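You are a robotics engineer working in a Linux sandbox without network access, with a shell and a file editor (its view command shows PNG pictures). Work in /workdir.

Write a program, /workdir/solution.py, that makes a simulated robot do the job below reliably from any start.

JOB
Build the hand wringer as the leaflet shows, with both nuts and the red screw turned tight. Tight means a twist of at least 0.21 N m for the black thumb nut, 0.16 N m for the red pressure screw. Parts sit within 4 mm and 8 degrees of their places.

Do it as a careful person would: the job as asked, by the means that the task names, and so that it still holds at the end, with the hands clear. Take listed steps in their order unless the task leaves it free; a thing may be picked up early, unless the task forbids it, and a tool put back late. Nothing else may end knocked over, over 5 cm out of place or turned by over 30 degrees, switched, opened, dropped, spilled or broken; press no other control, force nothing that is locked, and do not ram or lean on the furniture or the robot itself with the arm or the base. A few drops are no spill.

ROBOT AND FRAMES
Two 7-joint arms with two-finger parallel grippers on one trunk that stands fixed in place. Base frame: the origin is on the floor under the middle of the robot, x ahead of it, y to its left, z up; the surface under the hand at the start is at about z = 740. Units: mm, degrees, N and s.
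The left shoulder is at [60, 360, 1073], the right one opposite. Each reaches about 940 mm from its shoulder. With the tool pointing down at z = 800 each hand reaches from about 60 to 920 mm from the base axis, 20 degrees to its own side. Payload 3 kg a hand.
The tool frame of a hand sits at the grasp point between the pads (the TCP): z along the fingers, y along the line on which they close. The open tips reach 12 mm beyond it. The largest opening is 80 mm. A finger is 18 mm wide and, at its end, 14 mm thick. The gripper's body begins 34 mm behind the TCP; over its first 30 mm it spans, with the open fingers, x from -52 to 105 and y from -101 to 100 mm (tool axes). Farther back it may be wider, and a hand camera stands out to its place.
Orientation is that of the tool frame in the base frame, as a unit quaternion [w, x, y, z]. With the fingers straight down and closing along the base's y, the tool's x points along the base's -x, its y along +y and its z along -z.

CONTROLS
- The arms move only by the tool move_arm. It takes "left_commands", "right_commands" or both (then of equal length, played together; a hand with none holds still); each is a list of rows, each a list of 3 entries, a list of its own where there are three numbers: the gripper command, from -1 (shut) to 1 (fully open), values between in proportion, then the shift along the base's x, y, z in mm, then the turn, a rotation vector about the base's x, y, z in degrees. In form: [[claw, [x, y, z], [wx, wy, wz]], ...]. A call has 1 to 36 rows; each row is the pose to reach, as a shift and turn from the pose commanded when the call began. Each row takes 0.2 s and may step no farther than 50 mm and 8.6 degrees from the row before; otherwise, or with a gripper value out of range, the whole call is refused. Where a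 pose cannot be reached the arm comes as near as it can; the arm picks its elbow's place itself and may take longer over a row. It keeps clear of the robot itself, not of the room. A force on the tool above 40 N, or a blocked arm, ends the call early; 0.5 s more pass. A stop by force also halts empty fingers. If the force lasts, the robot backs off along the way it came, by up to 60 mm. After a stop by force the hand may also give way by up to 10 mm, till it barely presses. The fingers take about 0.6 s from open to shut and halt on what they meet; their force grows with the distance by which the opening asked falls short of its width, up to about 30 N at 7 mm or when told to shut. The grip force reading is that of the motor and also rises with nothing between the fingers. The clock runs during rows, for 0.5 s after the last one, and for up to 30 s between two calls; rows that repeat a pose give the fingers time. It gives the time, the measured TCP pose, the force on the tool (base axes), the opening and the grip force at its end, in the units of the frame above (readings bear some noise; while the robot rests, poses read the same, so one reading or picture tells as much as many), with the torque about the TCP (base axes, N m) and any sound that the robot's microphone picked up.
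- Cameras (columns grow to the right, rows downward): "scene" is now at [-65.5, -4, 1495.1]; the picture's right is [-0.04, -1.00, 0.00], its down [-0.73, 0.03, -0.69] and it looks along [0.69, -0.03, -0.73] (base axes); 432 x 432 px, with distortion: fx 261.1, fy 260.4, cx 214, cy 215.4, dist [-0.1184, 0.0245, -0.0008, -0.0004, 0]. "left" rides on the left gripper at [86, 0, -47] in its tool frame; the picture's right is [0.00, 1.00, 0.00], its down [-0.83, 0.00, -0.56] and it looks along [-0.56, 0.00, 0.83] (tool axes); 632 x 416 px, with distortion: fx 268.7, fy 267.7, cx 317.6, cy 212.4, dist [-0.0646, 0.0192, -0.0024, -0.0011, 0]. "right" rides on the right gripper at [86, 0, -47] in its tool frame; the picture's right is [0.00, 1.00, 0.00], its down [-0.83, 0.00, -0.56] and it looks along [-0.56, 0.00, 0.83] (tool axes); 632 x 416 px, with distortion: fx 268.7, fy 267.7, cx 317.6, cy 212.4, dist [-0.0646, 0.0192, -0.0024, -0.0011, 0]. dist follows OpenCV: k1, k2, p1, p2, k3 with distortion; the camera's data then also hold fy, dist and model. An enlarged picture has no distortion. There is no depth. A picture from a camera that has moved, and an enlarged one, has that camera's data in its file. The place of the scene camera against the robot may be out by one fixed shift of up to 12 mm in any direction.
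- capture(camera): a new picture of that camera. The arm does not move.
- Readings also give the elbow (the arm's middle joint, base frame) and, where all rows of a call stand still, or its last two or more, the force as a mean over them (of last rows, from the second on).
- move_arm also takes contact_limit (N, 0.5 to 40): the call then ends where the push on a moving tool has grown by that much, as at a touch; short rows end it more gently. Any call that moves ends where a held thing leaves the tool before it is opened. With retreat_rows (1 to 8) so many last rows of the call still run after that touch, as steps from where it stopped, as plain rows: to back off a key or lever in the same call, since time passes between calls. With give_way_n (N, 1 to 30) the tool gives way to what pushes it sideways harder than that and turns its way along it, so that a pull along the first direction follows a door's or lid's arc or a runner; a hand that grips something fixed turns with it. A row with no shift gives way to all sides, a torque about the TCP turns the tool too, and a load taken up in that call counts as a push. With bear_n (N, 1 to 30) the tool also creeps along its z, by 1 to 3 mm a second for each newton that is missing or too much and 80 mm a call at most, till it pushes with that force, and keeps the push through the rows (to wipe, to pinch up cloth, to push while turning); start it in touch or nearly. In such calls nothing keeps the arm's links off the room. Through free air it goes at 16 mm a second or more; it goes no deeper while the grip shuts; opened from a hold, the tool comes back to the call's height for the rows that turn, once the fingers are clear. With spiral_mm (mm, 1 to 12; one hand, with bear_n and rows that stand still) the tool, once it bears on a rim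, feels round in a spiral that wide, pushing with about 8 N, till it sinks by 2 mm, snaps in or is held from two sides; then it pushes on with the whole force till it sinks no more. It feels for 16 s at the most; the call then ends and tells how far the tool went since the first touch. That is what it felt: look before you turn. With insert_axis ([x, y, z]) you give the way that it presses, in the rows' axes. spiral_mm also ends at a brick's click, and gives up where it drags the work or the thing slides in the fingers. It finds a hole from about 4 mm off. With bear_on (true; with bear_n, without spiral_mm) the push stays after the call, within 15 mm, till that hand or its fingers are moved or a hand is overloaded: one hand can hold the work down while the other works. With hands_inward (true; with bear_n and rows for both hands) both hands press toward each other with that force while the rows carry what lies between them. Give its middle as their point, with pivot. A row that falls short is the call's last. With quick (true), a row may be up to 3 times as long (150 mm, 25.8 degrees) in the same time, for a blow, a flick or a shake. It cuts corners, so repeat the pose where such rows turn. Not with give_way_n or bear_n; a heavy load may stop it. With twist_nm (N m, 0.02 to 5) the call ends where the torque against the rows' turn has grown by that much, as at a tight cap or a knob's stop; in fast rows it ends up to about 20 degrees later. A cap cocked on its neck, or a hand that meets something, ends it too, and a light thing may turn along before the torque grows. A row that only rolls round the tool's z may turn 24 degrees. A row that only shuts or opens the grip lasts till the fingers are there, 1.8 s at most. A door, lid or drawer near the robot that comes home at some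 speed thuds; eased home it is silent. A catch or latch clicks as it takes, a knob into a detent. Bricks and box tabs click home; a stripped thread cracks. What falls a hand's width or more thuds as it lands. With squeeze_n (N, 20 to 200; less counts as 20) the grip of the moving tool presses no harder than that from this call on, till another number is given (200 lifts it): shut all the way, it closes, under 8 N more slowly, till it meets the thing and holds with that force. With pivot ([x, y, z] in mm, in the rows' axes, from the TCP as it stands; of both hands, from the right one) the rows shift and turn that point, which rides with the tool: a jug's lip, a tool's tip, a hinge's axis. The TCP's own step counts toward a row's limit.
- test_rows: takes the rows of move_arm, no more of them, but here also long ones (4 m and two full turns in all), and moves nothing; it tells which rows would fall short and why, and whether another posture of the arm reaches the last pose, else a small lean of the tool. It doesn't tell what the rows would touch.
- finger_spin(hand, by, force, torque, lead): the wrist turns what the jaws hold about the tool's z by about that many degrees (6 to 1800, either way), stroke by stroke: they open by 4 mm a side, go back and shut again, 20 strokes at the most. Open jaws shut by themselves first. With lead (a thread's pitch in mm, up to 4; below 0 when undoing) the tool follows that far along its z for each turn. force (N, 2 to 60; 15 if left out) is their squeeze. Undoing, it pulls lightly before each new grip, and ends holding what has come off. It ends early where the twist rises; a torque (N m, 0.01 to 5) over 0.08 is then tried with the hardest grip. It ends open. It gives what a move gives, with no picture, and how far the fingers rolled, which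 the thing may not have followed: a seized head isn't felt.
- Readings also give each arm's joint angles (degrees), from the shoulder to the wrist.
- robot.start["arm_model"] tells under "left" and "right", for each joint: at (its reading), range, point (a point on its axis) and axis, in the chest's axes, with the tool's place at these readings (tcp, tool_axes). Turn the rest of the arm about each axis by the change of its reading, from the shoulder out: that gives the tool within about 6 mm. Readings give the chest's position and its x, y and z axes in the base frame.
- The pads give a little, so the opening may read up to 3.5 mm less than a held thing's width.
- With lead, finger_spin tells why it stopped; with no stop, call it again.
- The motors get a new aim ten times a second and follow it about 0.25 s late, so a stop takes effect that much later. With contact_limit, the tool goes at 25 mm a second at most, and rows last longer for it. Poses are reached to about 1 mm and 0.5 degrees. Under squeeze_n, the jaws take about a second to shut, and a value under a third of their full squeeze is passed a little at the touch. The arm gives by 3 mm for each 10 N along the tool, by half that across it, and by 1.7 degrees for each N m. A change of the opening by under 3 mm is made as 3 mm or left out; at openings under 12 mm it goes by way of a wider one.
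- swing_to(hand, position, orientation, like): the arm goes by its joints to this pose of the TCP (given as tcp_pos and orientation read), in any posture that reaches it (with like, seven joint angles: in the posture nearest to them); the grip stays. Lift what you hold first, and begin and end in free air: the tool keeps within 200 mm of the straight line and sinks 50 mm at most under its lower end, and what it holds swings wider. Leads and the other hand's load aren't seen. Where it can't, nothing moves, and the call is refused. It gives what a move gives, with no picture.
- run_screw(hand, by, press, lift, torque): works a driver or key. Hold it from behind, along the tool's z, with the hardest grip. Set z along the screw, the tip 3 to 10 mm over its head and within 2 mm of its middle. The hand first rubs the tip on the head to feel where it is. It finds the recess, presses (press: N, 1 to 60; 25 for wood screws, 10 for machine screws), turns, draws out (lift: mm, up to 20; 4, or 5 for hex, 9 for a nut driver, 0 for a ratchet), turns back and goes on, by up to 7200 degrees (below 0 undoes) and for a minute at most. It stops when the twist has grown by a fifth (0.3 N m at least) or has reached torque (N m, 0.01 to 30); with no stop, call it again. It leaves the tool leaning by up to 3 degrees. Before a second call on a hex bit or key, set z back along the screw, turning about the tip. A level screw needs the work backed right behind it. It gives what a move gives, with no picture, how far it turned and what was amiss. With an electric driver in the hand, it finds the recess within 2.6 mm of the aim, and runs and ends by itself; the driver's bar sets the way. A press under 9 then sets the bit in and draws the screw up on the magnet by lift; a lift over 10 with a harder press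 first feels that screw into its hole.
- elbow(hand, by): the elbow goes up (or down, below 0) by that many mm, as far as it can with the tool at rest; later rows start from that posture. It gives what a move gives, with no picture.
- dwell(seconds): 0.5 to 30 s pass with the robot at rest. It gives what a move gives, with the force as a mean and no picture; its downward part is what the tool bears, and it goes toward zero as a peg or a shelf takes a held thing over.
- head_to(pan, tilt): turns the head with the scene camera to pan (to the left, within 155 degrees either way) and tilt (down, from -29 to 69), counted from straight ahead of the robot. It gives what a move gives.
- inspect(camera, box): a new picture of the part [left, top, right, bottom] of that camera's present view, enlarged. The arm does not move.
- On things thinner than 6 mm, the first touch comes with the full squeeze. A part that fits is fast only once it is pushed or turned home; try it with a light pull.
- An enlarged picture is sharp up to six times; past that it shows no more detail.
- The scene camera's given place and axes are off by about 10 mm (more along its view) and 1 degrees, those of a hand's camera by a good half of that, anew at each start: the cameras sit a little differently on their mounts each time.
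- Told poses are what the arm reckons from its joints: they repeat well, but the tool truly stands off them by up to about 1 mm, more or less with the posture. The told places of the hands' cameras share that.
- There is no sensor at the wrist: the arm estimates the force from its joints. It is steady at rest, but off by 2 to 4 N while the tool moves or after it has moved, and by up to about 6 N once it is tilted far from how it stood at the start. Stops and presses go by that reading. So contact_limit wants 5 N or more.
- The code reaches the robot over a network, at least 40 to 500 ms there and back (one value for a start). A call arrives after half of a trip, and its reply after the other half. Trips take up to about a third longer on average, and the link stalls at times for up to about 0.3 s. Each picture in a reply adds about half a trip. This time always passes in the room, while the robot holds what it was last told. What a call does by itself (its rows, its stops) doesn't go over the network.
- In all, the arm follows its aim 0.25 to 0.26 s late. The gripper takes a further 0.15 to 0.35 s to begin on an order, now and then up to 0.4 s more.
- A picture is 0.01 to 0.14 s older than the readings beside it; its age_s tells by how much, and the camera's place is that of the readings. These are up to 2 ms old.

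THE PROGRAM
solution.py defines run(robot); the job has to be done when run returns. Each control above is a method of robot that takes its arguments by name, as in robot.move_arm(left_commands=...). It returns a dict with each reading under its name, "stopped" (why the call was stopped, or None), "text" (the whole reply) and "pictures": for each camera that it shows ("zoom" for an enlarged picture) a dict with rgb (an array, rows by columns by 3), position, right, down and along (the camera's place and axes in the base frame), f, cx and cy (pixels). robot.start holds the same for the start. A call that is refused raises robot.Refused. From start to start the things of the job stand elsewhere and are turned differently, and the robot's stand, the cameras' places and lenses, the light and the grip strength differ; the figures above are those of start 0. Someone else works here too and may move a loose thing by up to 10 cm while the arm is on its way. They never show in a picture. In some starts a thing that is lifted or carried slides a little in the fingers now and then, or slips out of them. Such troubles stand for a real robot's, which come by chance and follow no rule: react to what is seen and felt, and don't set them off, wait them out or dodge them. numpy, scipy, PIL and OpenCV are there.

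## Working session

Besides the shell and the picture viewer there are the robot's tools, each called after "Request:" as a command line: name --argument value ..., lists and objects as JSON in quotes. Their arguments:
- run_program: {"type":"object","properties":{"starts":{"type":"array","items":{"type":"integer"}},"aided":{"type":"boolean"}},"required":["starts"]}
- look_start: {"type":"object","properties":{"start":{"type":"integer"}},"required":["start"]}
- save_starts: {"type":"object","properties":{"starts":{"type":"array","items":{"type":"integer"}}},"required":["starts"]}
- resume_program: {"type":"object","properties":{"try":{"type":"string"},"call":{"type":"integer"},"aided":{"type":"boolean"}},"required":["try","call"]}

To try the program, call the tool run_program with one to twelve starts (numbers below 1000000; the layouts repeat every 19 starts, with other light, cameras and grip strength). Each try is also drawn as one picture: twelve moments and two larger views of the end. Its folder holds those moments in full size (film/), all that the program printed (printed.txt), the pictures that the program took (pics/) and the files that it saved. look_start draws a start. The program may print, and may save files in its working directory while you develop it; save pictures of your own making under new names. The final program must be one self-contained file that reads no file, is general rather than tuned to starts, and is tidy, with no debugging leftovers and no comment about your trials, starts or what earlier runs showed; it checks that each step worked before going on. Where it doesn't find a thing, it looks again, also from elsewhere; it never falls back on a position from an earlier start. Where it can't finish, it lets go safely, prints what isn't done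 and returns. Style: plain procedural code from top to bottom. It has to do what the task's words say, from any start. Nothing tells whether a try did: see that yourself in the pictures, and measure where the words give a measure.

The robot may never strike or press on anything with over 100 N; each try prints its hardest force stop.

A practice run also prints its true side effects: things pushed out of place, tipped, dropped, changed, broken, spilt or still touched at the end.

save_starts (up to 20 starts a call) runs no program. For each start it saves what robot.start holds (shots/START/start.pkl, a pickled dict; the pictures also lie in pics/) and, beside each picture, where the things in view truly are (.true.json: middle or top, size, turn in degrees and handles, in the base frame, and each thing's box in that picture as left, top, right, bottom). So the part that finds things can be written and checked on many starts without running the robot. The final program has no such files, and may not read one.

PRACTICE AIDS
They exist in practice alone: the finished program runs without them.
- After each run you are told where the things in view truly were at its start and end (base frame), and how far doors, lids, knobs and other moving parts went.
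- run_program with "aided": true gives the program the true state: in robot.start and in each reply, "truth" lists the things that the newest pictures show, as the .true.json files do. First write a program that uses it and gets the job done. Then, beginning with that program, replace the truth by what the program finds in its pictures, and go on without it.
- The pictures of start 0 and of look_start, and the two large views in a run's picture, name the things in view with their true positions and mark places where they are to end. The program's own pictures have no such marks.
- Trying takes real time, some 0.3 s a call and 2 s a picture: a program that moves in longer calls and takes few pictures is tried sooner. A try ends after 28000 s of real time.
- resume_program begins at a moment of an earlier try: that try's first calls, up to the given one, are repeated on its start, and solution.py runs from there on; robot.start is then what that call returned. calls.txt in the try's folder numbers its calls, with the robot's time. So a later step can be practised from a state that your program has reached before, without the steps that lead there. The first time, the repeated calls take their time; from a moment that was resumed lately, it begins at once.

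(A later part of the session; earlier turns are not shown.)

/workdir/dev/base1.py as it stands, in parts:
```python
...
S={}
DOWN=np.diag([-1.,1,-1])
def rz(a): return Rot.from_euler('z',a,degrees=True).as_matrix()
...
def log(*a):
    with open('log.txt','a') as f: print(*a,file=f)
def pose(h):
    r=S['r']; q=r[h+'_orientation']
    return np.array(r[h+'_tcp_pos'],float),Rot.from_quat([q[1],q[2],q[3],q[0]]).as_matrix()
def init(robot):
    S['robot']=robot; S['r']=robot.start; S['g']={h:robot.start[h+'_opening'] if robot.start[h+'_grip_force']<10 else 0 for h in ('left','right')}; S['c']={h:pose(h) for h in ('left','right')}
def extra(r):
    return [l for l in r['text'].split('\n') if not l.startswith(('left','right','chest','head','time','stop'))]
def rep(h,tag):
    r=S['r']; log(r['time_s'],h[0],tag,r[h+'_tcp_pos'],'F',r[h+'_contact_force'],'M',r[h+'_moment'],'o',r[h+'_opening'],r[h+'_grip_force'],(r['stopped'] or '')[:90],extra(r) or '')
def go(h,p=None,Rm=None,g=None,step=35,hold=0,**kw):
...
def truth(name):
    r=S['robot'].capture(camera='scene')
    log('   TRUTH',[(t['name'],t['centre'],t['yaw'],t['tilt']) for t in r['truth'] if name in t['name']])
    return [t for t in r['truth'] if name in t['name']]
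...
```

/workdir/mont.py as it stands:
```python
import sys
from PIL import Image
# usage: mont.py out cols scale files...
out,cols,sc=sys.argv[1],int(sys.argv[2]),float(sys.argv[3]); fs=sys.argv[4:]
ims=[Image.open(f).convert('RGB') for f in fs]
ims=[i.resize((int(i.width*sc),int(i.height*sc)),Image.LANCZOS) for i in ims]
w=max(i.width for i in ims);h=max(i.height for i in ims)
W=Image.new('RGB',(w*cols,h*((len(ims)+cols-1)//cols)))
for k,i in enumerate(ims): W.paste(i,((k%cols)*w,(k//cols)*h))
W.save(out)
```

View /workdir/pics/m.png

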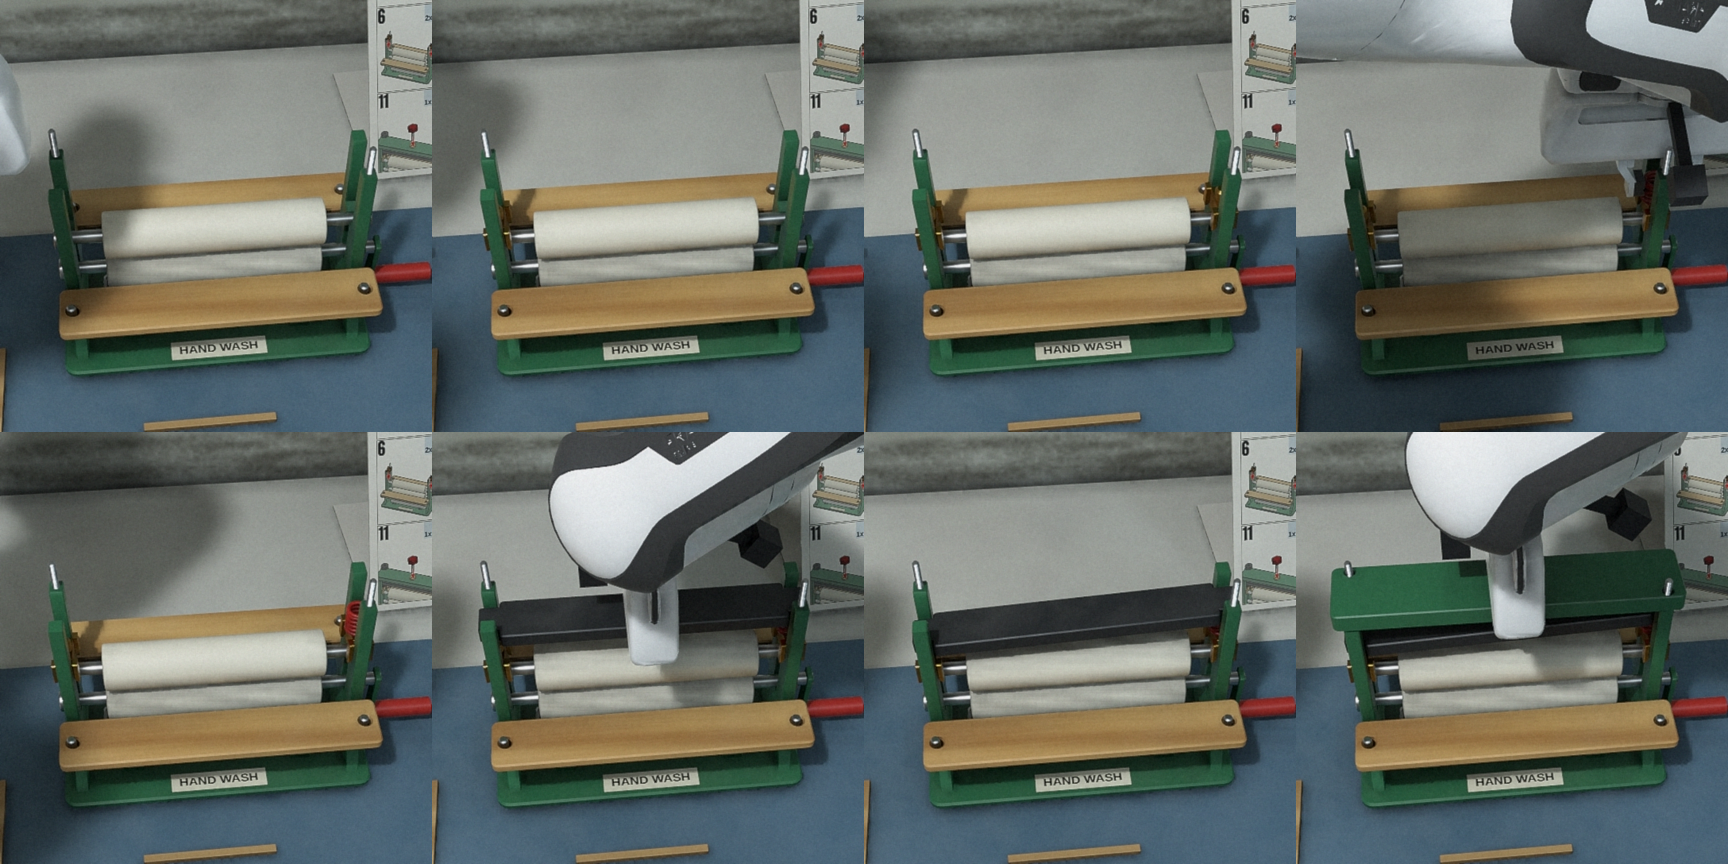

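View /workdir/runs/008_start2/film.png

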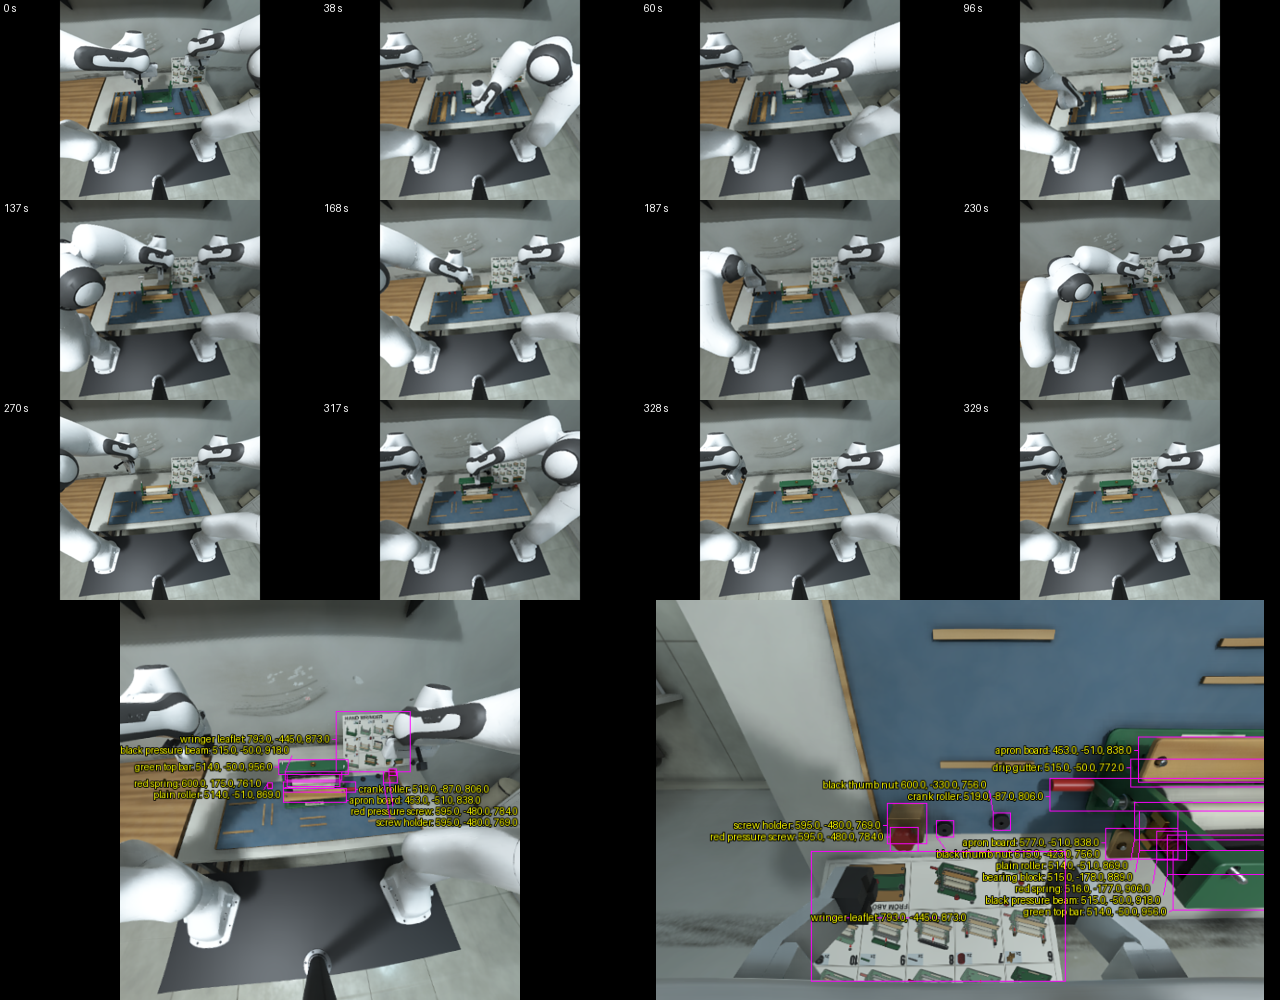

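```bash
cd /workdir
tail -1 runs/008_start2/calls.txt
cat > dev/e5.py <<'E'
F=np.array([515,-50,0.])
def spin(h,**kw):
    S['r']=S['robot'].finger_spin(hand=h,**kw); S['c'][h]=pose(h); S['g'][h]=S['r'][h+'_opening']; rep(h,kw); log('   q',S['r'][h+'_orientation'],S['r'][h+'_joint angles'])
def run(robot):
    init(robot); h='right'; up=np.array([0,0,1.])
    p=F+[85,-280,763.5]; q=F+[-22.3,-127,986]
    go(h,[p[0],p[1],1030],DOWN,g=50); go(h,p+40*up); go(h,p,step=5,contact_limit=8); go(h,g=0)
    go(h,[p[0],p[1],1030]); robot.inspect(camera=h,box=[240,300,400,416]); go(h,[q[0],q[1],1030],rz(120)@DOWN); go(h,q+8*up,hold=2); robot.inspect(camera=h,box=[180,230,460,416])
    go(h,q-10*up,step=1,contact_limit=6); truth('nut'); robot.inspect(camera=h,box=[180,230,460,416])
    spin(h,by=360,lead=1,torque=0.3); truth('nut')
    spin(h,by=720,lead=1,torque=0.3); truth('nut')
    spin(h,by=1080,lead=1,torque=0.3); truth('nut');robot.inspect(camera=h,box=[180,230,460,416])
E
sed -i "s/'time','stop')/'time','stop','hardest')/" dev/base1.py; cat dev/base1.py dev/e5.py > solution.py
```

```text
202 329.2 s capture
```

Request:
resume_program --try "008_start2" --call 202 --aided true

```text
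start 2: the program ran to its end; ended at 486 s after 19 calls; force stops 0; side effects: none; picture: runs/009_start2/film.png
truly, at the start (base frame, mm): drip gutter middle [425.0, -485.0, 761.0], turned 0.0 degrees; crank roller middle [344.0, -72.0, 765.0], turned -90.0 degrees; plain roller middle [425.0, 176.0, 770.0], turned 0.0 degrees; bearing block middle [600.0, 350.0, 764.0], turned -90.0 degrees; red spring middle [600.0, 230.0, 761.0], turned -90.0 degrees; apron board middle [420.0, 265.0, 759.0], turned 0.0 degrees; bearing block middle [600.0, 290.0, 764.0], turned -90.0 degrees; red spring middle [600.0, 175.0, 761.0], turned -90.0 degrees; apron board middle [420.0, 347.0, 759.0], turned 0.0 degrees; black pressure beam middle [425.0, -310.0, 761.0], turned 0.0 degrees; green top bar middle [425.0, -392.0, 766.0], turned 0.0 degrees; black thumb nut middle [600.0, -330.0, 756.0], turned -90.0 degrees; black thumb nut middle [615.0, -423.0, 756.0], turned -128.0 degrees; red pressure screw middle [595.0, -480.0, 784.0], turned -90.0 degrees; screw holder middle [595.0, -480.0, 769.0], turned -90.0 degrees; wringer frame middle [515.0, -50.0, 860.0], turned -90.0 degrees
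truly, at the end (base frame, mm): drip gutter middle [515.0, -50.0, 772.0], turned 90.0 degrees; crank roller middle [519.0, -87.0, 806.0], turned -90.0 degrees; plain roller middle [514.0, -51.0, 869.0], turned 90.0 degrees; bearing block middle [515.0, -178.0, 889.0], turned -90.0 degrees; red spring middle [516.0, -177.0, 907.0], turned -90.0 degrees; apron board middle [577.0, -51.0, 838.0], turned -90.0 degrees; bearing block middle [515.0, 78.0, 889.0], turned -90.0 degrees; red spring middle [600.0, 175.0, 761.0], turned -90.0 degrees; apron board middle [453.0, -51.0, 838.0], turned -90.0 degrees; black pressure beam middle [515.0, -49.0, 918.0], turned 90.0 degrees; green top bar middle [514.0, -50.0, 956.0], turned 90.0 degrees; black thumb nut middle [493.0, -178.0, 969.0], turned -168.0 degrees; red pressure screw middle [595.0, -480.0, 784.0], turned -90.0 degrees; wringer frame middle [515.0, -50.0, 860.0], turned -90.0 degrees; blue work board middle [450.0, -70.0, 747.0], turned -90.0 degrees; screw holder middle [595.0, -480.0, 769.0], turned -90.0 degrees
```

```bash
cd /workdir; tail -n +4 runs/009*/log.txt | cut -c1-420;  python3 mont.py pics/m.png 2 1 $(ls runs/009_start2/pics/*zoom.png)
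```

```text
337.9 r [600.0, -330.0, 763.5] [600.0, -330.6, 764.0] F [0.9, 1.1, 0.8] M [-0.18, 0.04, 0.09] o 27.3 27.7  
340.2 r [600.0, -330.0, 1030.0] [599.5, -330.4, 1030.9] F [0.3, 1.2, -1.1] M [-0.07, -0.13, 0.03] o 27.3 28.3  
344.3 r [492.7, -177.0, 1030.0] [492.6, -177.2, 1029.8] F [0.9, 1.1, -0.3] M [0.01, 0.02, -0.08] o 27.3 27.5  
346.0 r [492.7, -177.0, 994.0] [492.4, -177.5, 994.1] F [0.9, -0.6, 1.1] M [0.11, -0.02, 0.06] o 27.3 27.7  
349.9 r [492.7, -177.0, 976.0] [492.7, -177.8, 982.2] F [0.5, 1.9, 1.6] M [-0.26, 0.03, 0.18] o 27.3 27.8 stopped in row 14 (right hand): the force on the tool changed by as much as was asked; the 
   TRUTH [('black thumb nut', [493.0, -178.0, 974.0], 30.0, 0), ('black thumb nut', [615.0, -423.0, 756.0], -128.0, 0)]
370.2 r {'by': 360, 'lead': 1, 'torque': 0.3} [492.6, -177.6, 981.3] F [0.6, 1.4, -0.3] M [-0.06, -0.14, -0.04] o 42.3 0.0  ['fingers rolled: 360.0', 'strokes: 3']
   q [0.001, 0.502, 0.865, -0.004] [6.0, -6.3, 17.0, 140.0, 2.1, 46.3, 81.7]
   TRUTH [('black thumb nut', [493.0, -178.0, 973.0], 30.0, 0), ('black thumb nut', [615.0, -423.0, 756.0], -128.0, 0)]
422.2 r {'by': 720, 'lead': 1, 'torque': 0.3} [492.6, -177.7, 979.8] F [0.7, 2.1, 0.3] M [-0.13, 0.05, 0.1] o 42.3 0.1  ['fingers rolled: 720.0', 'strokes: 5']
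   q [-0.002, 0.504, 0.863, -0.003] [7.0, -6.0, 15.9, 140.0, 2.3, 46.3, 81.8]
   TRUTH [('black thumb nut', [493.0, -178.0, 971.0], 31.0, 0), ('black thumb nut', [615.0, -423.0, 756.0], -128.0, 0)]
485.1 r {'by': 1080, 'lead': 1, 'torque': 0.3} [492.6, -178.1, 976.8] F [1.6, 1.2, -0.4] M [-0.14, 0.13, 0.08] o 42.3 0.0  ['fingers rolled: 920.0', 'strokes: 6']
   q [-0.007, 0.65, 0.76, -0.002] [6.5, -5.7, 16.2, 140.0, 3.0, 46.1, 101.6]
   TRUTH [('black thumb nut', [493.0, -178.0, 969.0], -168.0, 0), ('black thumb nut', [615.0, -423.0, 756.0], -128.0, 0)]
```

View /workdir/pics/m.png

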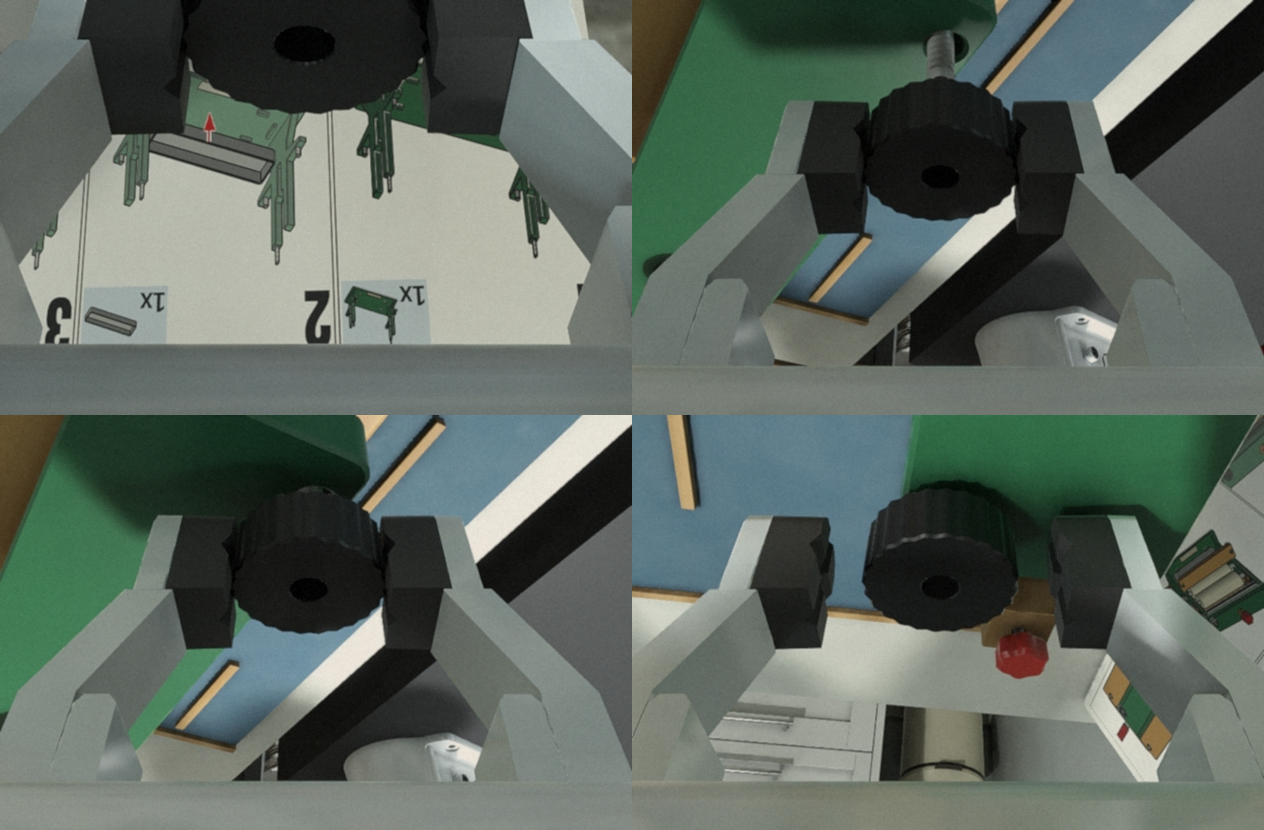

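```bash
cd /workdir; tail -1 runs/009_start2/calls.txt
cat > dev/e5.py <<'E'
F=np.array([515,-50,0.])
def spin(h,**kw):
    S['r']=S['robot'].finger_spin(hand=h,**kw); S['c'][h]=pose(h); S['g'][h]=S['r'][h+'_opening']; rep(h,kw); log('   q',S['r'][h+'_orientation'],S['r'][h+'_joint angles'],[k for k in S['r'] if not k.startswith(('left','right'))])
def yaw(h):
    R=pose(h)[1]@DOWN.T; return round(np.degrees(np.arctan2(R[1,0],R[0,0])),1)
def run(robot):
    init(robot); h='right'; up=np.array([0,0,1.])
    go(h,Rm=rz(20)@S['c'][h][1])
    for i in range(4): go(h,Rm=rz(-2)@S['c'][h][1]); log('Y',yaw(h),S['r'][h+'_moment'][2],S['r'][h+'_joint angles'][6])
    go(h,g=0)
    for i in range(4):
        go(h,Rm=rz(-1)@S['c'][h][1]); log('Y',yaw(h),S['r'][h+'_moment'][2],S['r'][h+'_joint angles'][6])
        if abs(S['r'][h+'_moment'][2])>0.45: break
    truth('nut')
    go(h,g=60); go(h,S['c'][h][0]+80*up)
    p=F+[80,-430,811]; q=F+[0,0,967+58]
    go(h,[p[0],p[1],1060],rz(0)@DOWN,g=60); go(h,p+40*up);  robot.inspect(camera=h,box=[180,180,460,366]); go(h,p,step=5,contact_limit=8); go(h,g=0)
    go(h,p+50*up,step=10);go(h,[p[0],p[1],1060]); robot.inspect(camera=h,box=[120,150,520,416]); go(h,[q[0],q[1],1060],rz(120)@DOWN); go(h,q+8*up,hold=2); robot.inspect(camera=h,box=[120,150,520,416])
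    go(h,q-25*up,step=1,contact_limit=6); truth('pressure screw')
    spin(h,by=720,lead=1.25,torque=0.25); truth('pressure screw'); robot.inspect(camera=h,box=[120,150,520,416])
E
sed -i "s/'time','stop','hardest')/'time','stopped in','stops so','hardest')/" dev/base1.py; cat dev/base1.py dev/e5.py > solution.py
```

```text
221 485.8 s inspect
```

Request:
resume_program --try "009_start2" --call 221 --aided true

```text
start 2: the program ran to its end; ended at 570 s after 29 calls; force stops 0; side effects: none; picture: runs/010_start2/film.png
truly, at the start (base frame, mm): drip gutter middle [425.0, -485.0, 761.0], turned 0.0 degrees; crank roller middle [344.0, -72.0, 765.0], turned -90.0 degrees; plain roller middle [425.0, 176.0, 770.0], turned 0.0 degrees; bearing block middle [600.0, 350.0, 764.0], turned -90.0 degrees; red spring middle [600.0, 230.0, 761.0], turned -90.0 degrees; apron board middle [420.0, 265.0, 759.0], turned 0.0 degrees; bearing block middle [600.0, 290.0, 764.0], turned -90.0 degrees; red spring middle [600.0, 175.0, 761.0], turned -90.0 degrees; apron board middle [420.0, 347.0, 759.0], turned 0.0 degrees; black pressure beam middle [425.0, -310.0, 761.0], turned 0.0 degrees; green top bar middle [425.0, -392.0, 766.0], turned 0.0 degrees; black thumb nut middle [600.0, -330.0, 756.0], turned -90.0 degrees; black thumb nut middle [615.0, -423.0, 756.0], turned -128.0 degrees; red pressure screw middle [595.0, -480.0, 784.0], turned -90.0 degrees; screw holder middle [595.0, -480.0, 769.0], turned -90.0 degrees; wringer frame middle [515.0, -50.0, 860.0], turned -90.0 degrees
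truly, at the end (base frame, mm): drip gutter middle [515.0, -50.0, 772.0], turned 90.0 degrees; crank roller middle [519.0, -87.0, 806.0], turned -90.0 degrees; plain roller middle [514.0, -51.0, 869.0], turned 90.0 degrees; apron board middle [577.0, -51.0, 838.0], turned -90.0 degrees; bearing block middle [515.0, 78.0, 889.0], turned -90.0 degrees; red spring middle [600.0, 175.0, 761.0], turned -90.0 degrees; apron board middle [453.0, -51.0, 838.0], turned -90.0 degrees; black pressure beam middle [516.0, -49.0, 918.0], turned 90.0 degrees; green top bar middle [514.0, -50.0, 956.0], turned 90.0 degrees; black thumb nut middle [493.0, -178.0, 969.0], turned -173.0 degrees; red pressure screw middle [514.0, -50.0, 968.0], turned 30.0 degrees; wringer frame middle [515.0, -50.0, 860.0], turned -90.0 degrees; blue work board middle [450.0, -70.0, 747.0], turned -90.0 degrees
```

```bash
cd /workdir; grep -E "^Y|TRUTH|stop|by|  q" runs/010*/log.txt | cut -c1-420; grep "811.0" runs/010*/log.txt;  python3 mont.py pics/m.png 2 1 $(ls runs/010_start2/pics/*zoom.png)
```

```text
Y -62.9 0.06 83.8
Y -64.8 0.06 85.6
Y -67.2 0.1 87.9
Y -68.9 0.06 89.6
Y -69.9 0.13 90.6
Y -70.8 0.22 91.6
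Y -71.8 0.2 92.5
Y -73.1 0.26 93.9
   TRUTH [('black thumb nut', [493.0, -178.0, 969.0], -173.0, 0), ('black thumb nut', [615.0, -423.0, 756.0], -128.0, 0)]
   TRUTH [('red pressure screw', [515.0, -50.0, 973.0], 30.0, 0)]
569.0 r {'by': 720, 'lead': 1.25, 'torque': 0.25} [513.4, -50.0, 996.7] F [2.0, 1.2, 0.1] M [-0.15, 0.14, -0.01] o 60.3 0.1  ['fingers rolled: 720.0', 'strokes: 5']
   q [0.004, 0.499, 0.866, -0.003] [24.1, 5.3, 10.5, 123.6, -2.0, 51.3, 95.8] ['stopped', 'text', 'time_s', 'chest position', 'chest axes', 'head pan, tilt', 'hardest press of base, trunk or arm so far', 'stops so far', 'fingers rolled', 'strokes', 'truth', 'pictures']
   TRUTH [('red pressure screw', [514.0, -50.0, 968.0], 30.0, 0)]
507.1 r [595.0, -480.0, 811.0] [594.8, -479.5, 811.1] F [0.6, 1.7, 0.4] M [-0.17, 0.03, 0.18] o 59.7 0.2  
508.9 r [595.0, -480.0, 811.0] [594.5, -480.4, 811.4] F [0.6, 1.4, 0.3] M [-0.05, 0.04, 0.09] o 38.9 27.6  
```

View /workdir/pics/m.png

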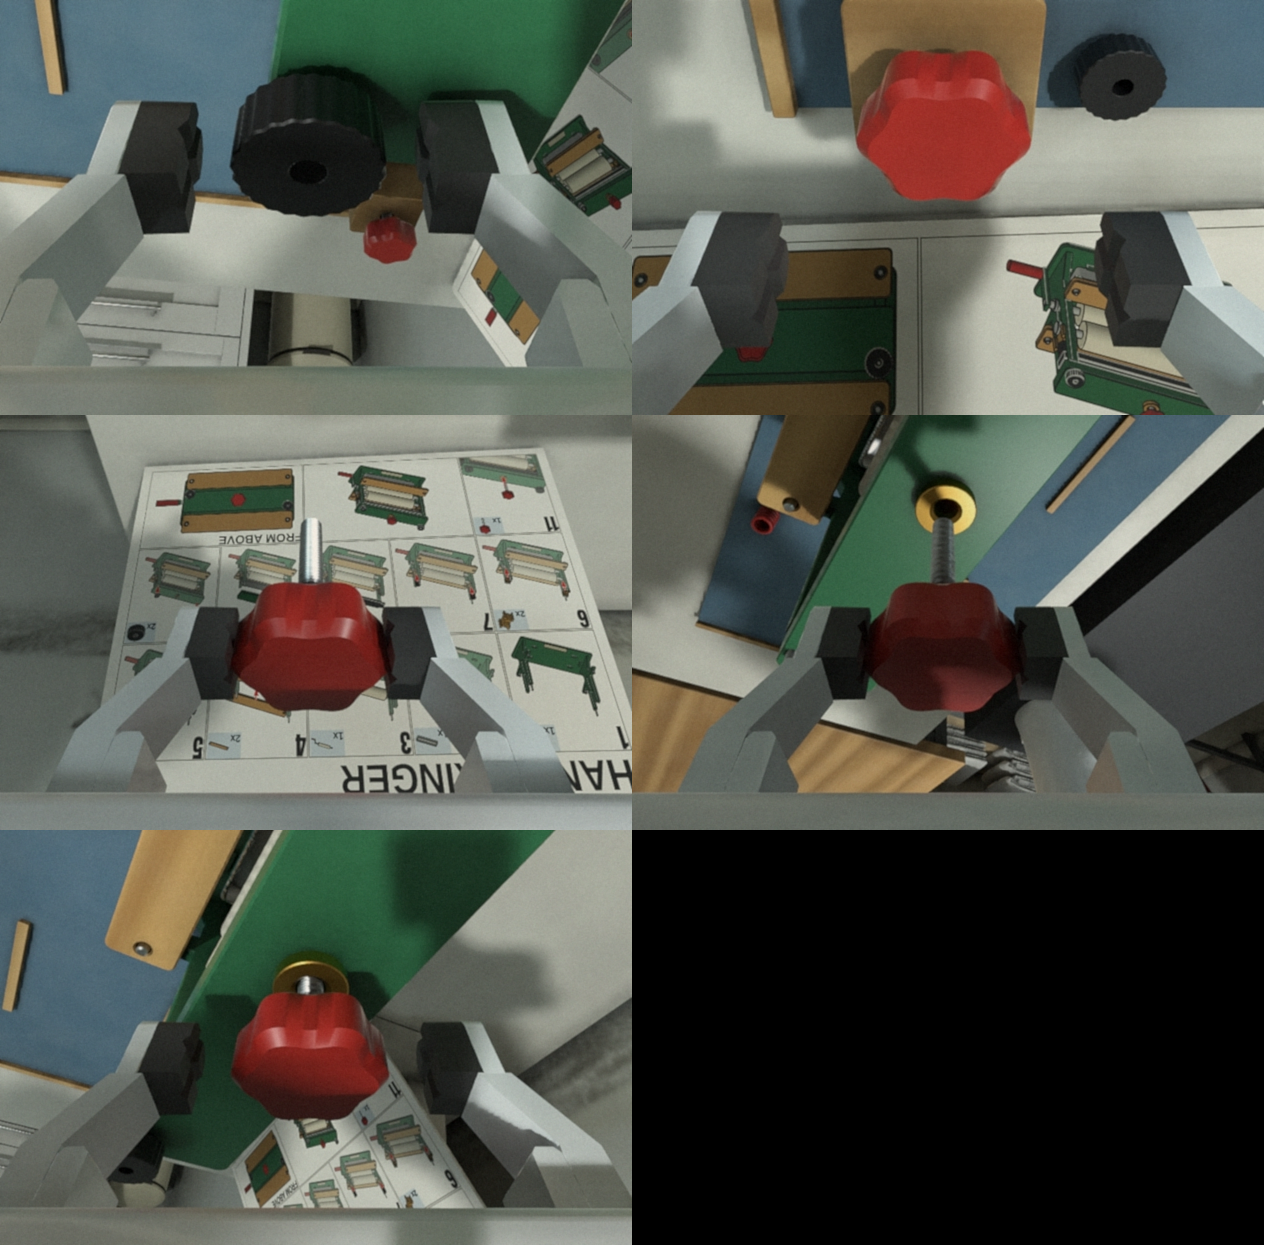

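```bash
cd /workdir; cat > dev/e5.py <<'E'
F=np.array([515,-50,0.])
def spin(h,**kw):
    S['r']=S['robot'].finger_spin(hand=h,**kw); S['c'][h]=pose(h); S['g'][h]=S['r'][h+'_opening']; rep(h,kw)
def yaw(h):
    R=pose(h)[1]@DOWN.T; return round(np.degrees(np.arctan2(R[1,0],R[0,0])),1)
def curve(h,name):
    out=[]
    go(h,Rm=rz(66)@S['c'][h][1])
    for i in range(2): go(h,Rm=rz(-3)@S['c'][h][1]); out.append((float(yaw(h)),S['r'][h+'_moment'][2]))
    truth(name); go(h,g=0)
    for i in range(25):
        go(h,Rm=rz(-2 if i<10 else -5)@S['c'][h][1]); out.append((float(yaw(h)),S['r'][h+'_moment'][2]))
        if i%8==7: truth(name)
    log('Y',out)
def run(robot):
    init(robot); h='right'; up=np.array([0,0,1.])
    go(h,Rm=rz(90)@S['c'][h][1])
    curve(h,'nut')
    go(h,g=60); go(h,S['c'][h][0]+80*up)
    p=F+[80,-430,811]; q=F+[-.5,0,967+58]
    go(h,[p[0],p[1],1060],rz(0)@DOWN,g=60); go(h,p+40*up);  go(h,p,step=5,contact_limit=8); go(h,g=0)
    go(h,p+50*up,step=10);go(h,[p[0],p[1],1060]); go(h,[q[0],q[1],1060],rz(120)@DOWN); go(h,q+8*up,hold=2)
    go(h,q-40*up,step=2,contact_limit=6); truth('pressure screw')
    spin(h,by=1800,lead=1.25,torque=0.25); truth('pressure screw'); log(S['r']['text'][-300:])
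    curve(h,'pressure screw'); truth('beam')
E
cat dev/base1.py dev/e5.py > solution.py
```

```text
(no output)
```

Request:
resume_program --try "009_start2" --call 221 --aided true

```text
start 2: the program ran to its end; ended at 647 s after 82 calls; force stops 0; side effects: wringer screw is still touched; picture: runs/011_start2/film.png
truly, at the start (base frame, mm): drip gutter middle [425.0, -485.0, 761.0], turned 0.0 degrees; crank roller middle [344.0, -72.0, 765.0], turned -90.0 degrees; plain roller middle [425.0, 176.0, 770.0], turned 0.0 degrees; bearing block middle [600.0, 350.0, 764.0], turned -90.0 degrees; red spring middle [600.0, 230.0, 761.0], turned -90.0 degrees; apron board middle [420.0, 265.0, 759.0], turned 0.0 degrees; bearing block middle [600.0, 290.0, 764.0], turned -90.0 degrees; red spring middle [600.0, 175.0, 761.0], turned -90.0 degrees; apron board middle [420.0, 347.0, 759.0], turned 0.0 degrees; black pressure beam middle [425.0, -310.0, 761.0], turned 0.0 degrees; green top bar middle [425.0, -392.0, 766.0], turned 0.0 degrees; black thumb nut middle [600.0, -330.0, 756.0], turned -90.0 degrees; black thumb nut middle [615.0, -423.0, 756.0], turned -128.0 degrees; red pressure screw middle [595.0, -480.0, 784.0], turned -90.0 degrees; screw holder middle [595.0, -480.0, 769.0], turned -90.0 degrees; wringer frame middle [515.0, -50.0, 860.0], turned -90.0 degrees
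truly, at the end (base frame, mm): drip gutter middle [515.0, -50.0, 772.0], turned 90.0 degrees; crank roller middle [519.0, -87.0, 806.0], turned -90.0 degrees; plain roller middle [514.0, -51.0, 869.0], turned 90.0 degrees; apron board middle [577.0, -51.0, 838.0], turned -90.0 degrees; bearing block middle [515.0, 78.0, 889.0], turned -90.0 degrees; red spring middle [600.0, 175.0, 761.0], turned -90.0 degrees; apron board middle [453.0, -51.0, 838.0], turned -90.0 degrees; black pressure beam middle [516.0, -49.0, 918.0], turned 90.0 degrees; green top bar middle [514.0, -50.0, 956.0], turned 90.0 degrees; black thumb nut middle [493.0, -178.0, 969.0], turned 97.0 degrees; red pressure screw middle [514.0, -50.0, 966.0], turned -64.0 degrees; wringer frame middle [515.0, -50.0, 860.0], turned -90.0 degrees; blue work board middle [450.0, -70.0, 747.0], turned -90.0 degrees
```

```bash
cd /workdir; grep -E "^Y|TRUTH|stop|by|\['|^[a-z]" runs/011*/log.txt | sed "s/, ('black thumb nut', \[615.*//" | cut -c1-520
```

```text
   TRUTH [('black thumb nut', [493.0, -178.0, 969.0], -168.0, 0)]
   TRUTH [('black thumb nut', [493.0, -178.0, 969.0], 176.0, 0)]
   TRUTH [('black thumb nut', [493.0, -178.0, 969.0], 142.0, 0)]
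   TRUTH [('black thumb nut', [493.0, -178.0, 969.0], 102.0, 0)]
Y [(71.9, 0.12), (68.8, 0.05), (67.2, 0.14), (65.2, 0.09), (62.9, 0.08), (61.1, 0.06), (59.3, -0.02), (57.0, -0.05), (55.1, 0.03), (53.3, -0.03), (50.9, 0.09), (49.1, 0.1), (44.0, 0.03), (39.3, 0.06), (34.1, 0.17), (29.1, 0.0), (24.1, 0.16), (19.2, 0.16), (14.2, 0.1), (9.2, 0.11), (3.8, 0.07), (-0.9, 0.06), (-5.8, 0.11), (-10.8, 0.03), (-15.8, 0.03), (-20.8, 0.2), (-25.8, 0.1)]
547.3 r [514.5, -50.0, 985.0] [514.4, -50.2, 998.8] F [0.7, 0.1, 1.4] M [-0.06, -0.04, 0.05] o 38.9 27.3 stopped in row 20 (right hand): the force on the tool changed by as much as was asked; the 
   TRUTH [('red pressure screw', [514.0, -50.0, 972.0], 30.0, 0)]
613.4 r {'by': 1800, 'lead': 1.25, 'torque': 0.25} [513.7, -50.4, 993.1] F [0.2, 1.0, 0.3] M [0.06, -0.2, 0.01] o 60.3 0.1  ['fingers rolled: 1080.0', 'strokes: 7']
   TRUTH [('red pressure screw', [514.0, -51.0, 966.0], 30.0, 0)]
right_elbow: [156.0, -301.0, 1379.9]
chest position: [0.2, -0.2, 1073.0]
chest axes: [[1.0, 0.0, 0.0], [0.0, 1.0, 0.0], [0.0, 0.0, 1.0]]
head pan, tilt: [-5.6, 53.0]
hardest press of base, trunk or arm so far: 57 N
stops so far: 3, the hardest at 73 N
fingers rolled: 1080.0
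strokes: 7
   TRUTH [('red pressure screw', [514.0, -51.0, 966.0], 30.0, 0)]
   TRUTH [('red pressure screw', [514.0, -50.0, 966.0], 14.0, 0)]
   TRUTH [('red pressure screw', [514.0, -50.0, 966.0], -19.0, 0)]
   TRUTH [('red pressure screw', [514.0, -50.0, 966.0], -59.0, 0)]
Y [(3.0, -0.04), (-0.1, 0.17), (-1.7, 0.16), (-4.0, 0.08), (-5.7, 0.15), (-7.9, 0.18), (-9.9, 0.05), (-11.7, 0.17), (-13.7, 0.11), (-16.1, 0.25), (-17.9, 0.01), (-19.9, 0.04), (-25.1, 0.0), (-29.8, 0.09), (-34.9, 0.11), (-39.9, 0.2), (-44.8, 0.06), (-49.7, 0.09), (-54.9, 0.03), (-59.9, 0.01), (-65.0, 0.06), (-69.8, 0.1), (-74.8, 0.01), (-79.9, 0.19), (-84.8, 0.04), (-90.2, 0.18), (-95.2, 0.16)]
   TRUTH [('black pressure beam', [516.0, -49.0, 918.0], 90.0, 4)]
```

```bash
cd /workdir; python3 - <<'E'
s=open('dev/e5.py').read()
s=s.replace("""    go(h,Rm=rz(90)@S['c'][h][1])
    curve(h,'nut')""","""    go(h,Rm=rz(170)@S['c'][h][1])
    spin(h,by=720,lead=1,torque=0.3); truth('nut'); log(S['r']['text'][-200:],yaw(h))
    curve(h,'nut')""")
s=s.replace("""    spin(h,by=1800,lead=1.25,torque=0.25); truth('pressure screw'); log(S['r']['text'][-300:])""","""    for i in range(4):
        spin(h,by=720,lead=2,torque=0.25); truth('pressure screw'); log(S['r']['text'][-100:],yaw(h))
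        if S['r']['fingers rolled']<700: break""")
s=s.replace("go(h,Rm=rz(66)@S['c'][h][1])","go(h,Rm=rz(20)@S['c'][h][1])").replace("range(25)","range(16)").replace("i%8==7","i%4==3")
open('dev/e5.py','w').write(s)
E
cat dev/base1.py dev/e5.py > solution.py
```

```text
(no output)
```

Request:
resume_program --try "009_start2" --call 221 --aided true

```text
start 2: the program ran to its end; ended at 692 s after 70 calls; force stops 0; side effects: wringer screw is still touched; picture: runs/012_start2/film.png
truly, at the start (base frame, mm): drip gutter middle [425.0, -485.0, 761.0], turned 0.0 degrees; crank roller middle [344.0, -72.0, 765.0], turned -90.0 degrees; plain roller middle [425.0, 176.0, 770.0], turned 0.0 degrees; bearing block middle [600.0, 350.0, 764.0], turned -90.0 degrees; red spring middle [600.0, 230.0, 761.0], turned -90.0 degrees; apron board middle [420.0, 265.0, 759.0], turned 0.0 degrees; bearing block middle [600.0, 290.0, 764.0], turned -90.0 degrees; red spring middle [600.0, 175.0, 761.0], turned -90.0 degrees; apron board middle [420.0, 347.0, 759.0], turned 0.0 degrees; black pressure beam middle [425.0, -310.0, 761.0], turned 0.0 degrees; green top bar middle [425.0, -392.0, 766.0], turned 0.0 degrees; black thumb nut middle [600.0, -330.0, 756.0], turned -90.0 degrees; black thumb nut middle [615.0, -423.0, 756.0], turned -128.0 degrees; red pressure screw middle [595.0, -480.0, 784.0], turned -90.0 degrees; screw holder middle [595.0, -480.0, 769.0], turned -90.0 degrees; wringer frame middle [515.0, -50.0, 860.0], turned -90.0 degrees
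truly, at the end (base frame, mm): drip gutter middle [515.0, -50.0, 772.0], turned 90.0 degrees; crank roller middle [519.0, -87.0, 806.0], turned -90.0 degrees; plain roller middle [514.0, -51.0, 869.0], turned 90.0 degrees; bearing block middle [515.0, -178.0, 889.0], turned -90.0 degrees; apron board middle [577.0, -51.0, 838.0], turned -90.0 degrees; bearing block middle [515.0, 78.0, 889.0], turned -90.0 degrees; red spring middle [600.0, 175.0, 761.0], turned -90.0 degrees; apron board middle [453.0, -51.0, 838.0], turned -90.0 degrees; black pressure beam middle [516.0, -49.0, 918.0], turned 90.0 degrees; green top bar middle [514.0, -50.0, 956.0], turned 90.0 degrees; black thumb nut middle [493.0, -178.0, 968.0], turned 10.0 degrees; red pressure screw middle [514.0, -50.0, 964.0], turned 29.0 degrees; wringer frame middle [515.0, -50.0, 860.0], turned -90.0 degrees; blue work board middle [450.0, -70.0, 747.0], turned -90.0 degrees
```

```bash
cd /workdir; grep -E "^Y|TRUTH|stop|by|\['|^[fst]" runs/012*/log.txt | sed "s/, ('black thumb nut', \[615.*//" | cut -c1-520
```

```text
516.2 r {'by': 720, 'lead': 1, 'torque': 0.3} [492.6, -178.2, 976.8] F [0.0, 2.8, 1.3] M [-0.2, -0.03, 0.07] o 41.8 0.1 the twist at the wrist rose to the torque asked for ['fingers rolled: 163.0', 'strokes: 4', 'stopped: the twist at the wrist rose to the torque asked for']
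   TRUTH [('black thumb nut', [493.0, -178.0, 968.0], 18.0, 0)]
stops so far: 3, the hardest at 73 N
fingers rolled: 163.0
strokes: 4
stopped: the twist at the wrist rose to the torque asked for 92.8
   TRUTH [('black thumb nut', [493.0, -178.0, 968.0], 18.0, 0)]
   TRUTH [('black thumb nut', [493.0, -178.0, 968.0], 17.0, 0)]
   TRUTH [('black thumb nut', [493.0, -178.0, 968.0], 17.0, 0)]
   TRUTH [('black thumb nut', [493.0, -178.0, 968.0], 10.0, 0)]
   TRUTH [('black thumb nut', [493.0, -178.0, 968.0], 10.0, 0)]
Y [(109.9, 0.1), (106.8, 0.03), (105.1, 0.25), (103.2, 0.28), (101.0, 0.2), (99.0, 0.21), (96.8, 0.18), (95.1, 0.16), (93.4, 0.34), (91.5, 0.52), (89.6, 0.39), (87.4, 0.32), (82.5, 0.55), (77.2, 0.48), (72.2, 0.45), (67.0, 0.31), (61.8, 0.32), (57.0, 0.12)]
564.1 r [514.5, -50.0, 985.0] [513.9, -50.5, 999.5] F [0.8, 0.7, -0.8] M [-0.16, 0.13, 0.14] o 38.9 28.2 stopped in row 18 (right hand): the force on the tool changed by as much as was asked; the 
   TRUTH [('red pressure screw', [514.0, -50.0, 972.0], 30.0, 0)]
607.5 r {'by': 720, 'lead': 2, 'torque': 0.25} [513.9, -50.1, 995.9] F [0.8, -0.2, 1.6] M [0.06, 0.08, 0.03] o 60.3 0.0  ['fingers rolled: 720.0', 'strokes: 5']
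   TRUTH [('red pressure screw', [514.0, -50.0, 968.0], 29.0, 0)]
stops so far: 3, the hardest at 73 N
fingers rolled: 720.0
strokes: 5 -60.7
669.2 r {'by': 720, 'lead': 2, 'torque': 0.25} [514.4, -50.1, 992.6] F [0.4, 1.9, 0.0] M [-0.17, 0.06, 0.21] o 59.7 0.1 the twist at the wrist rose to the torque asked for ['fingers rolled: 672.0', 'strokes: 6', 'stopped: the twist at the wrist rose to the torque asked for']
   TRUTH [('red pressure screw', [514.0, -50.0, 964.0], 34.0, 0)]
t 73 N
fingers rolled: 672.0
strokes: 6
stopped: the twist at the wrist rose to the torque asked for 2.1
   TRUTH [('red pressure screw', [514.0, -50.0, 964.0], 34.0, 0)]
   TRUTH [('red pressure screw', [514.0, -50.0, 964.0], 29.0, 0)]
   TRUTH [('red pressure screw', [514.0, -50.0, 964.0], 29.0, 0)]
   TRUTH [('red pressure screw', [514.0, -50.0, 964.0], 29.0, 0)]
   TRUTH [('red pressure screw', [514.0, -50.0, 964.0], 29.0, 0)]
Y [(19.3, 0.13), (16.2, 0.14), (14.7, 0.29), (12.9, 0.41), (11.4, 0.77), (9.5, 0.62), (7.3, 0.66), (5.4, 0.61), (3.4, 0.53), (1.1, 0.64), (-1.1, 0.51), (-2.8, 0.62), (-7.5, 0.84), (-12.7, 0.77), (-17.6, 0.65), (-23.2, 0.42), (-27.5, 0.71), (-32.6, 0.76)]
   TRUTH [('black pressure beam', [516.0, -49.0, 918.0], 90.0, 4)]
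```

```bash
cd /workdir
cat > dev/e5.py <<'E'
F=np.array([515,-50,0.])
def spin(h,**kw):
    S['r']=S['robot'].finger_spin(hand=h,**kw); S['c'][h]=pose(h); S['g'][h]=S['r'][h+'_opening']; rep(h,kw)
def yaw(h):
    R=pose(h)[1]@DOWN.T; return round(np.degrees(np.arctan2(R[1,0],R[0,0])),1)
def st(h): return '%.0f/%d/%.2f/%.1f'%(yaw(h),[t['yaw'] for t in S['r']['truth'] if 'nut' in t['name'] and t['centre'][2]>900][0],S['r'][h+'_moment'][2],S['r'][h+'_opening'])
def run(robot):
    init(robot); h='right'; up=np.array([0,0,1.])
    go(h,Rm=rz(170)@S['c'][h][1]); go(h,Rm=rz(60)@S['c'][h][1]); robot.capture(camera=h)
    go(h,g=0); go(h,Rm=rz(-140)@S['c'][h][1]); out=[]
    for i in range(70):
        go(h,Rm=rz(-1.5)@S['c'][h][1]); out.append(st(h))
    log('Y',' '.join(out)); out=[]
    go(h,g=40); go(h,Rm=rz(170)@S['c'][h][1]); 
    spin(h,by=90,lead=1,torque=0.5); log('Y',st(h))
    go(h,g=0)
    for i in range(20):
        go(h,Rm=rz(1.5)@S['c'][h][1]); out.append(st(h))
    log('Y',' '.join(out))
E
cat dev/base1.py dev/e5.py > solution.py
```

```text
(no output)
```

Request:
resume_program --try "009_start2" --call 221 --aided true

```text
start 2: the program ran to its end; ended at 604 s after 99 calls; force stops 0; side effects: wringer nut0 is still touched; picture: runs/013_start2/film.png
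truly, at the start (base frame, mm): drip gutter middle [425.0, -485.0, 761.0], turned 0.0 degrees; crank roller middle [344.0, -72.0, 765.0], turned -90.0 degrees; plain roller middle [425.0, 176.0, 770.0], turned 0.0 degrees; bearing block middle [600.0, 350.0, 764.0], turned -90.0 degrees; red spring middle [600.0, 230.0, 761.0], turned -90.0 degrees; apron board middle [420.0, 265.0, 759.0], turned 0.0 degrees; bearing block middle [600.0, 290.0, 764.0], turned -90.0 degrees; red spring middle [600.0, 175.0, 761.0], turned -90.0 degrees; apron board middle [420.0, 347.0, 759.0], turned 0.0 degrees; black pressure beam middle [425.0, -310.0, 761.0], turned 0.0 degrees; green top bar middle [425.0, -392.0, 766.0], turned 0.0 degrees; black thumb nut middle [600.0, -330.0, 756.0], turned -90.0 degrees; black thumb nut middle [615.0, -423.0, 756.0], turned -128.0 degrees; red pressure screw middle [595.0, -480.0, 784.0], turned -90.0 degrees; screw holder middle [595.0, -480.0, 769.0], turned -90.0 degrees; wringer frame middle [515.0, -50.0, 860.0], turned -90.0 degrees
truly, at the end (base frame, mm): drip gutter middle [515.0, -50.0, 772.0], turned 90.0 degrees; crank roller middle [519.0, -88.0, 806.0], turned -90.0 degrees; plain roller middle [514.0, -51.0, 869.0], turned 90.0 degrees; bearing block middle [515.0, -178.0, 889.0], turned -90.0 degrees; red spring middle [516.0, -177.0, 907.0], turned -90.0 degrees; apron board middle [577.0, -51.0, 838.0], turned -90.0 degrees; bearing block middle [515.0, 78.0, 889.0], turned -90.0 degrees; red spring middle [600.0, 175.0, 761.0], turned -90.0 degrees; apron board middle [453.0, -51.0, 838.0], turned -90.0 degrees; black pressure beam middle [516.0, -49.0, 918.0], turned 90.0 degrees; green top bar middle [514.0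, -50.0, 956.0], turned 90.0 degrees; black thumb nut middle [492.0, -178.0, 968.0], turned 12.0 degrees; black thumb nut middle [615.0, -423.0, 756.0], turned -128.0 degrees; red pressure screw middle [595.0, -480.0, 784.0], turned -90.0 degrees; wringer frame middle [515.0, -50.0, 860.0], turned -90.0 degrees; blue work board middle [450.0, -70.0, 747.0], turned -90.0 degrees
```

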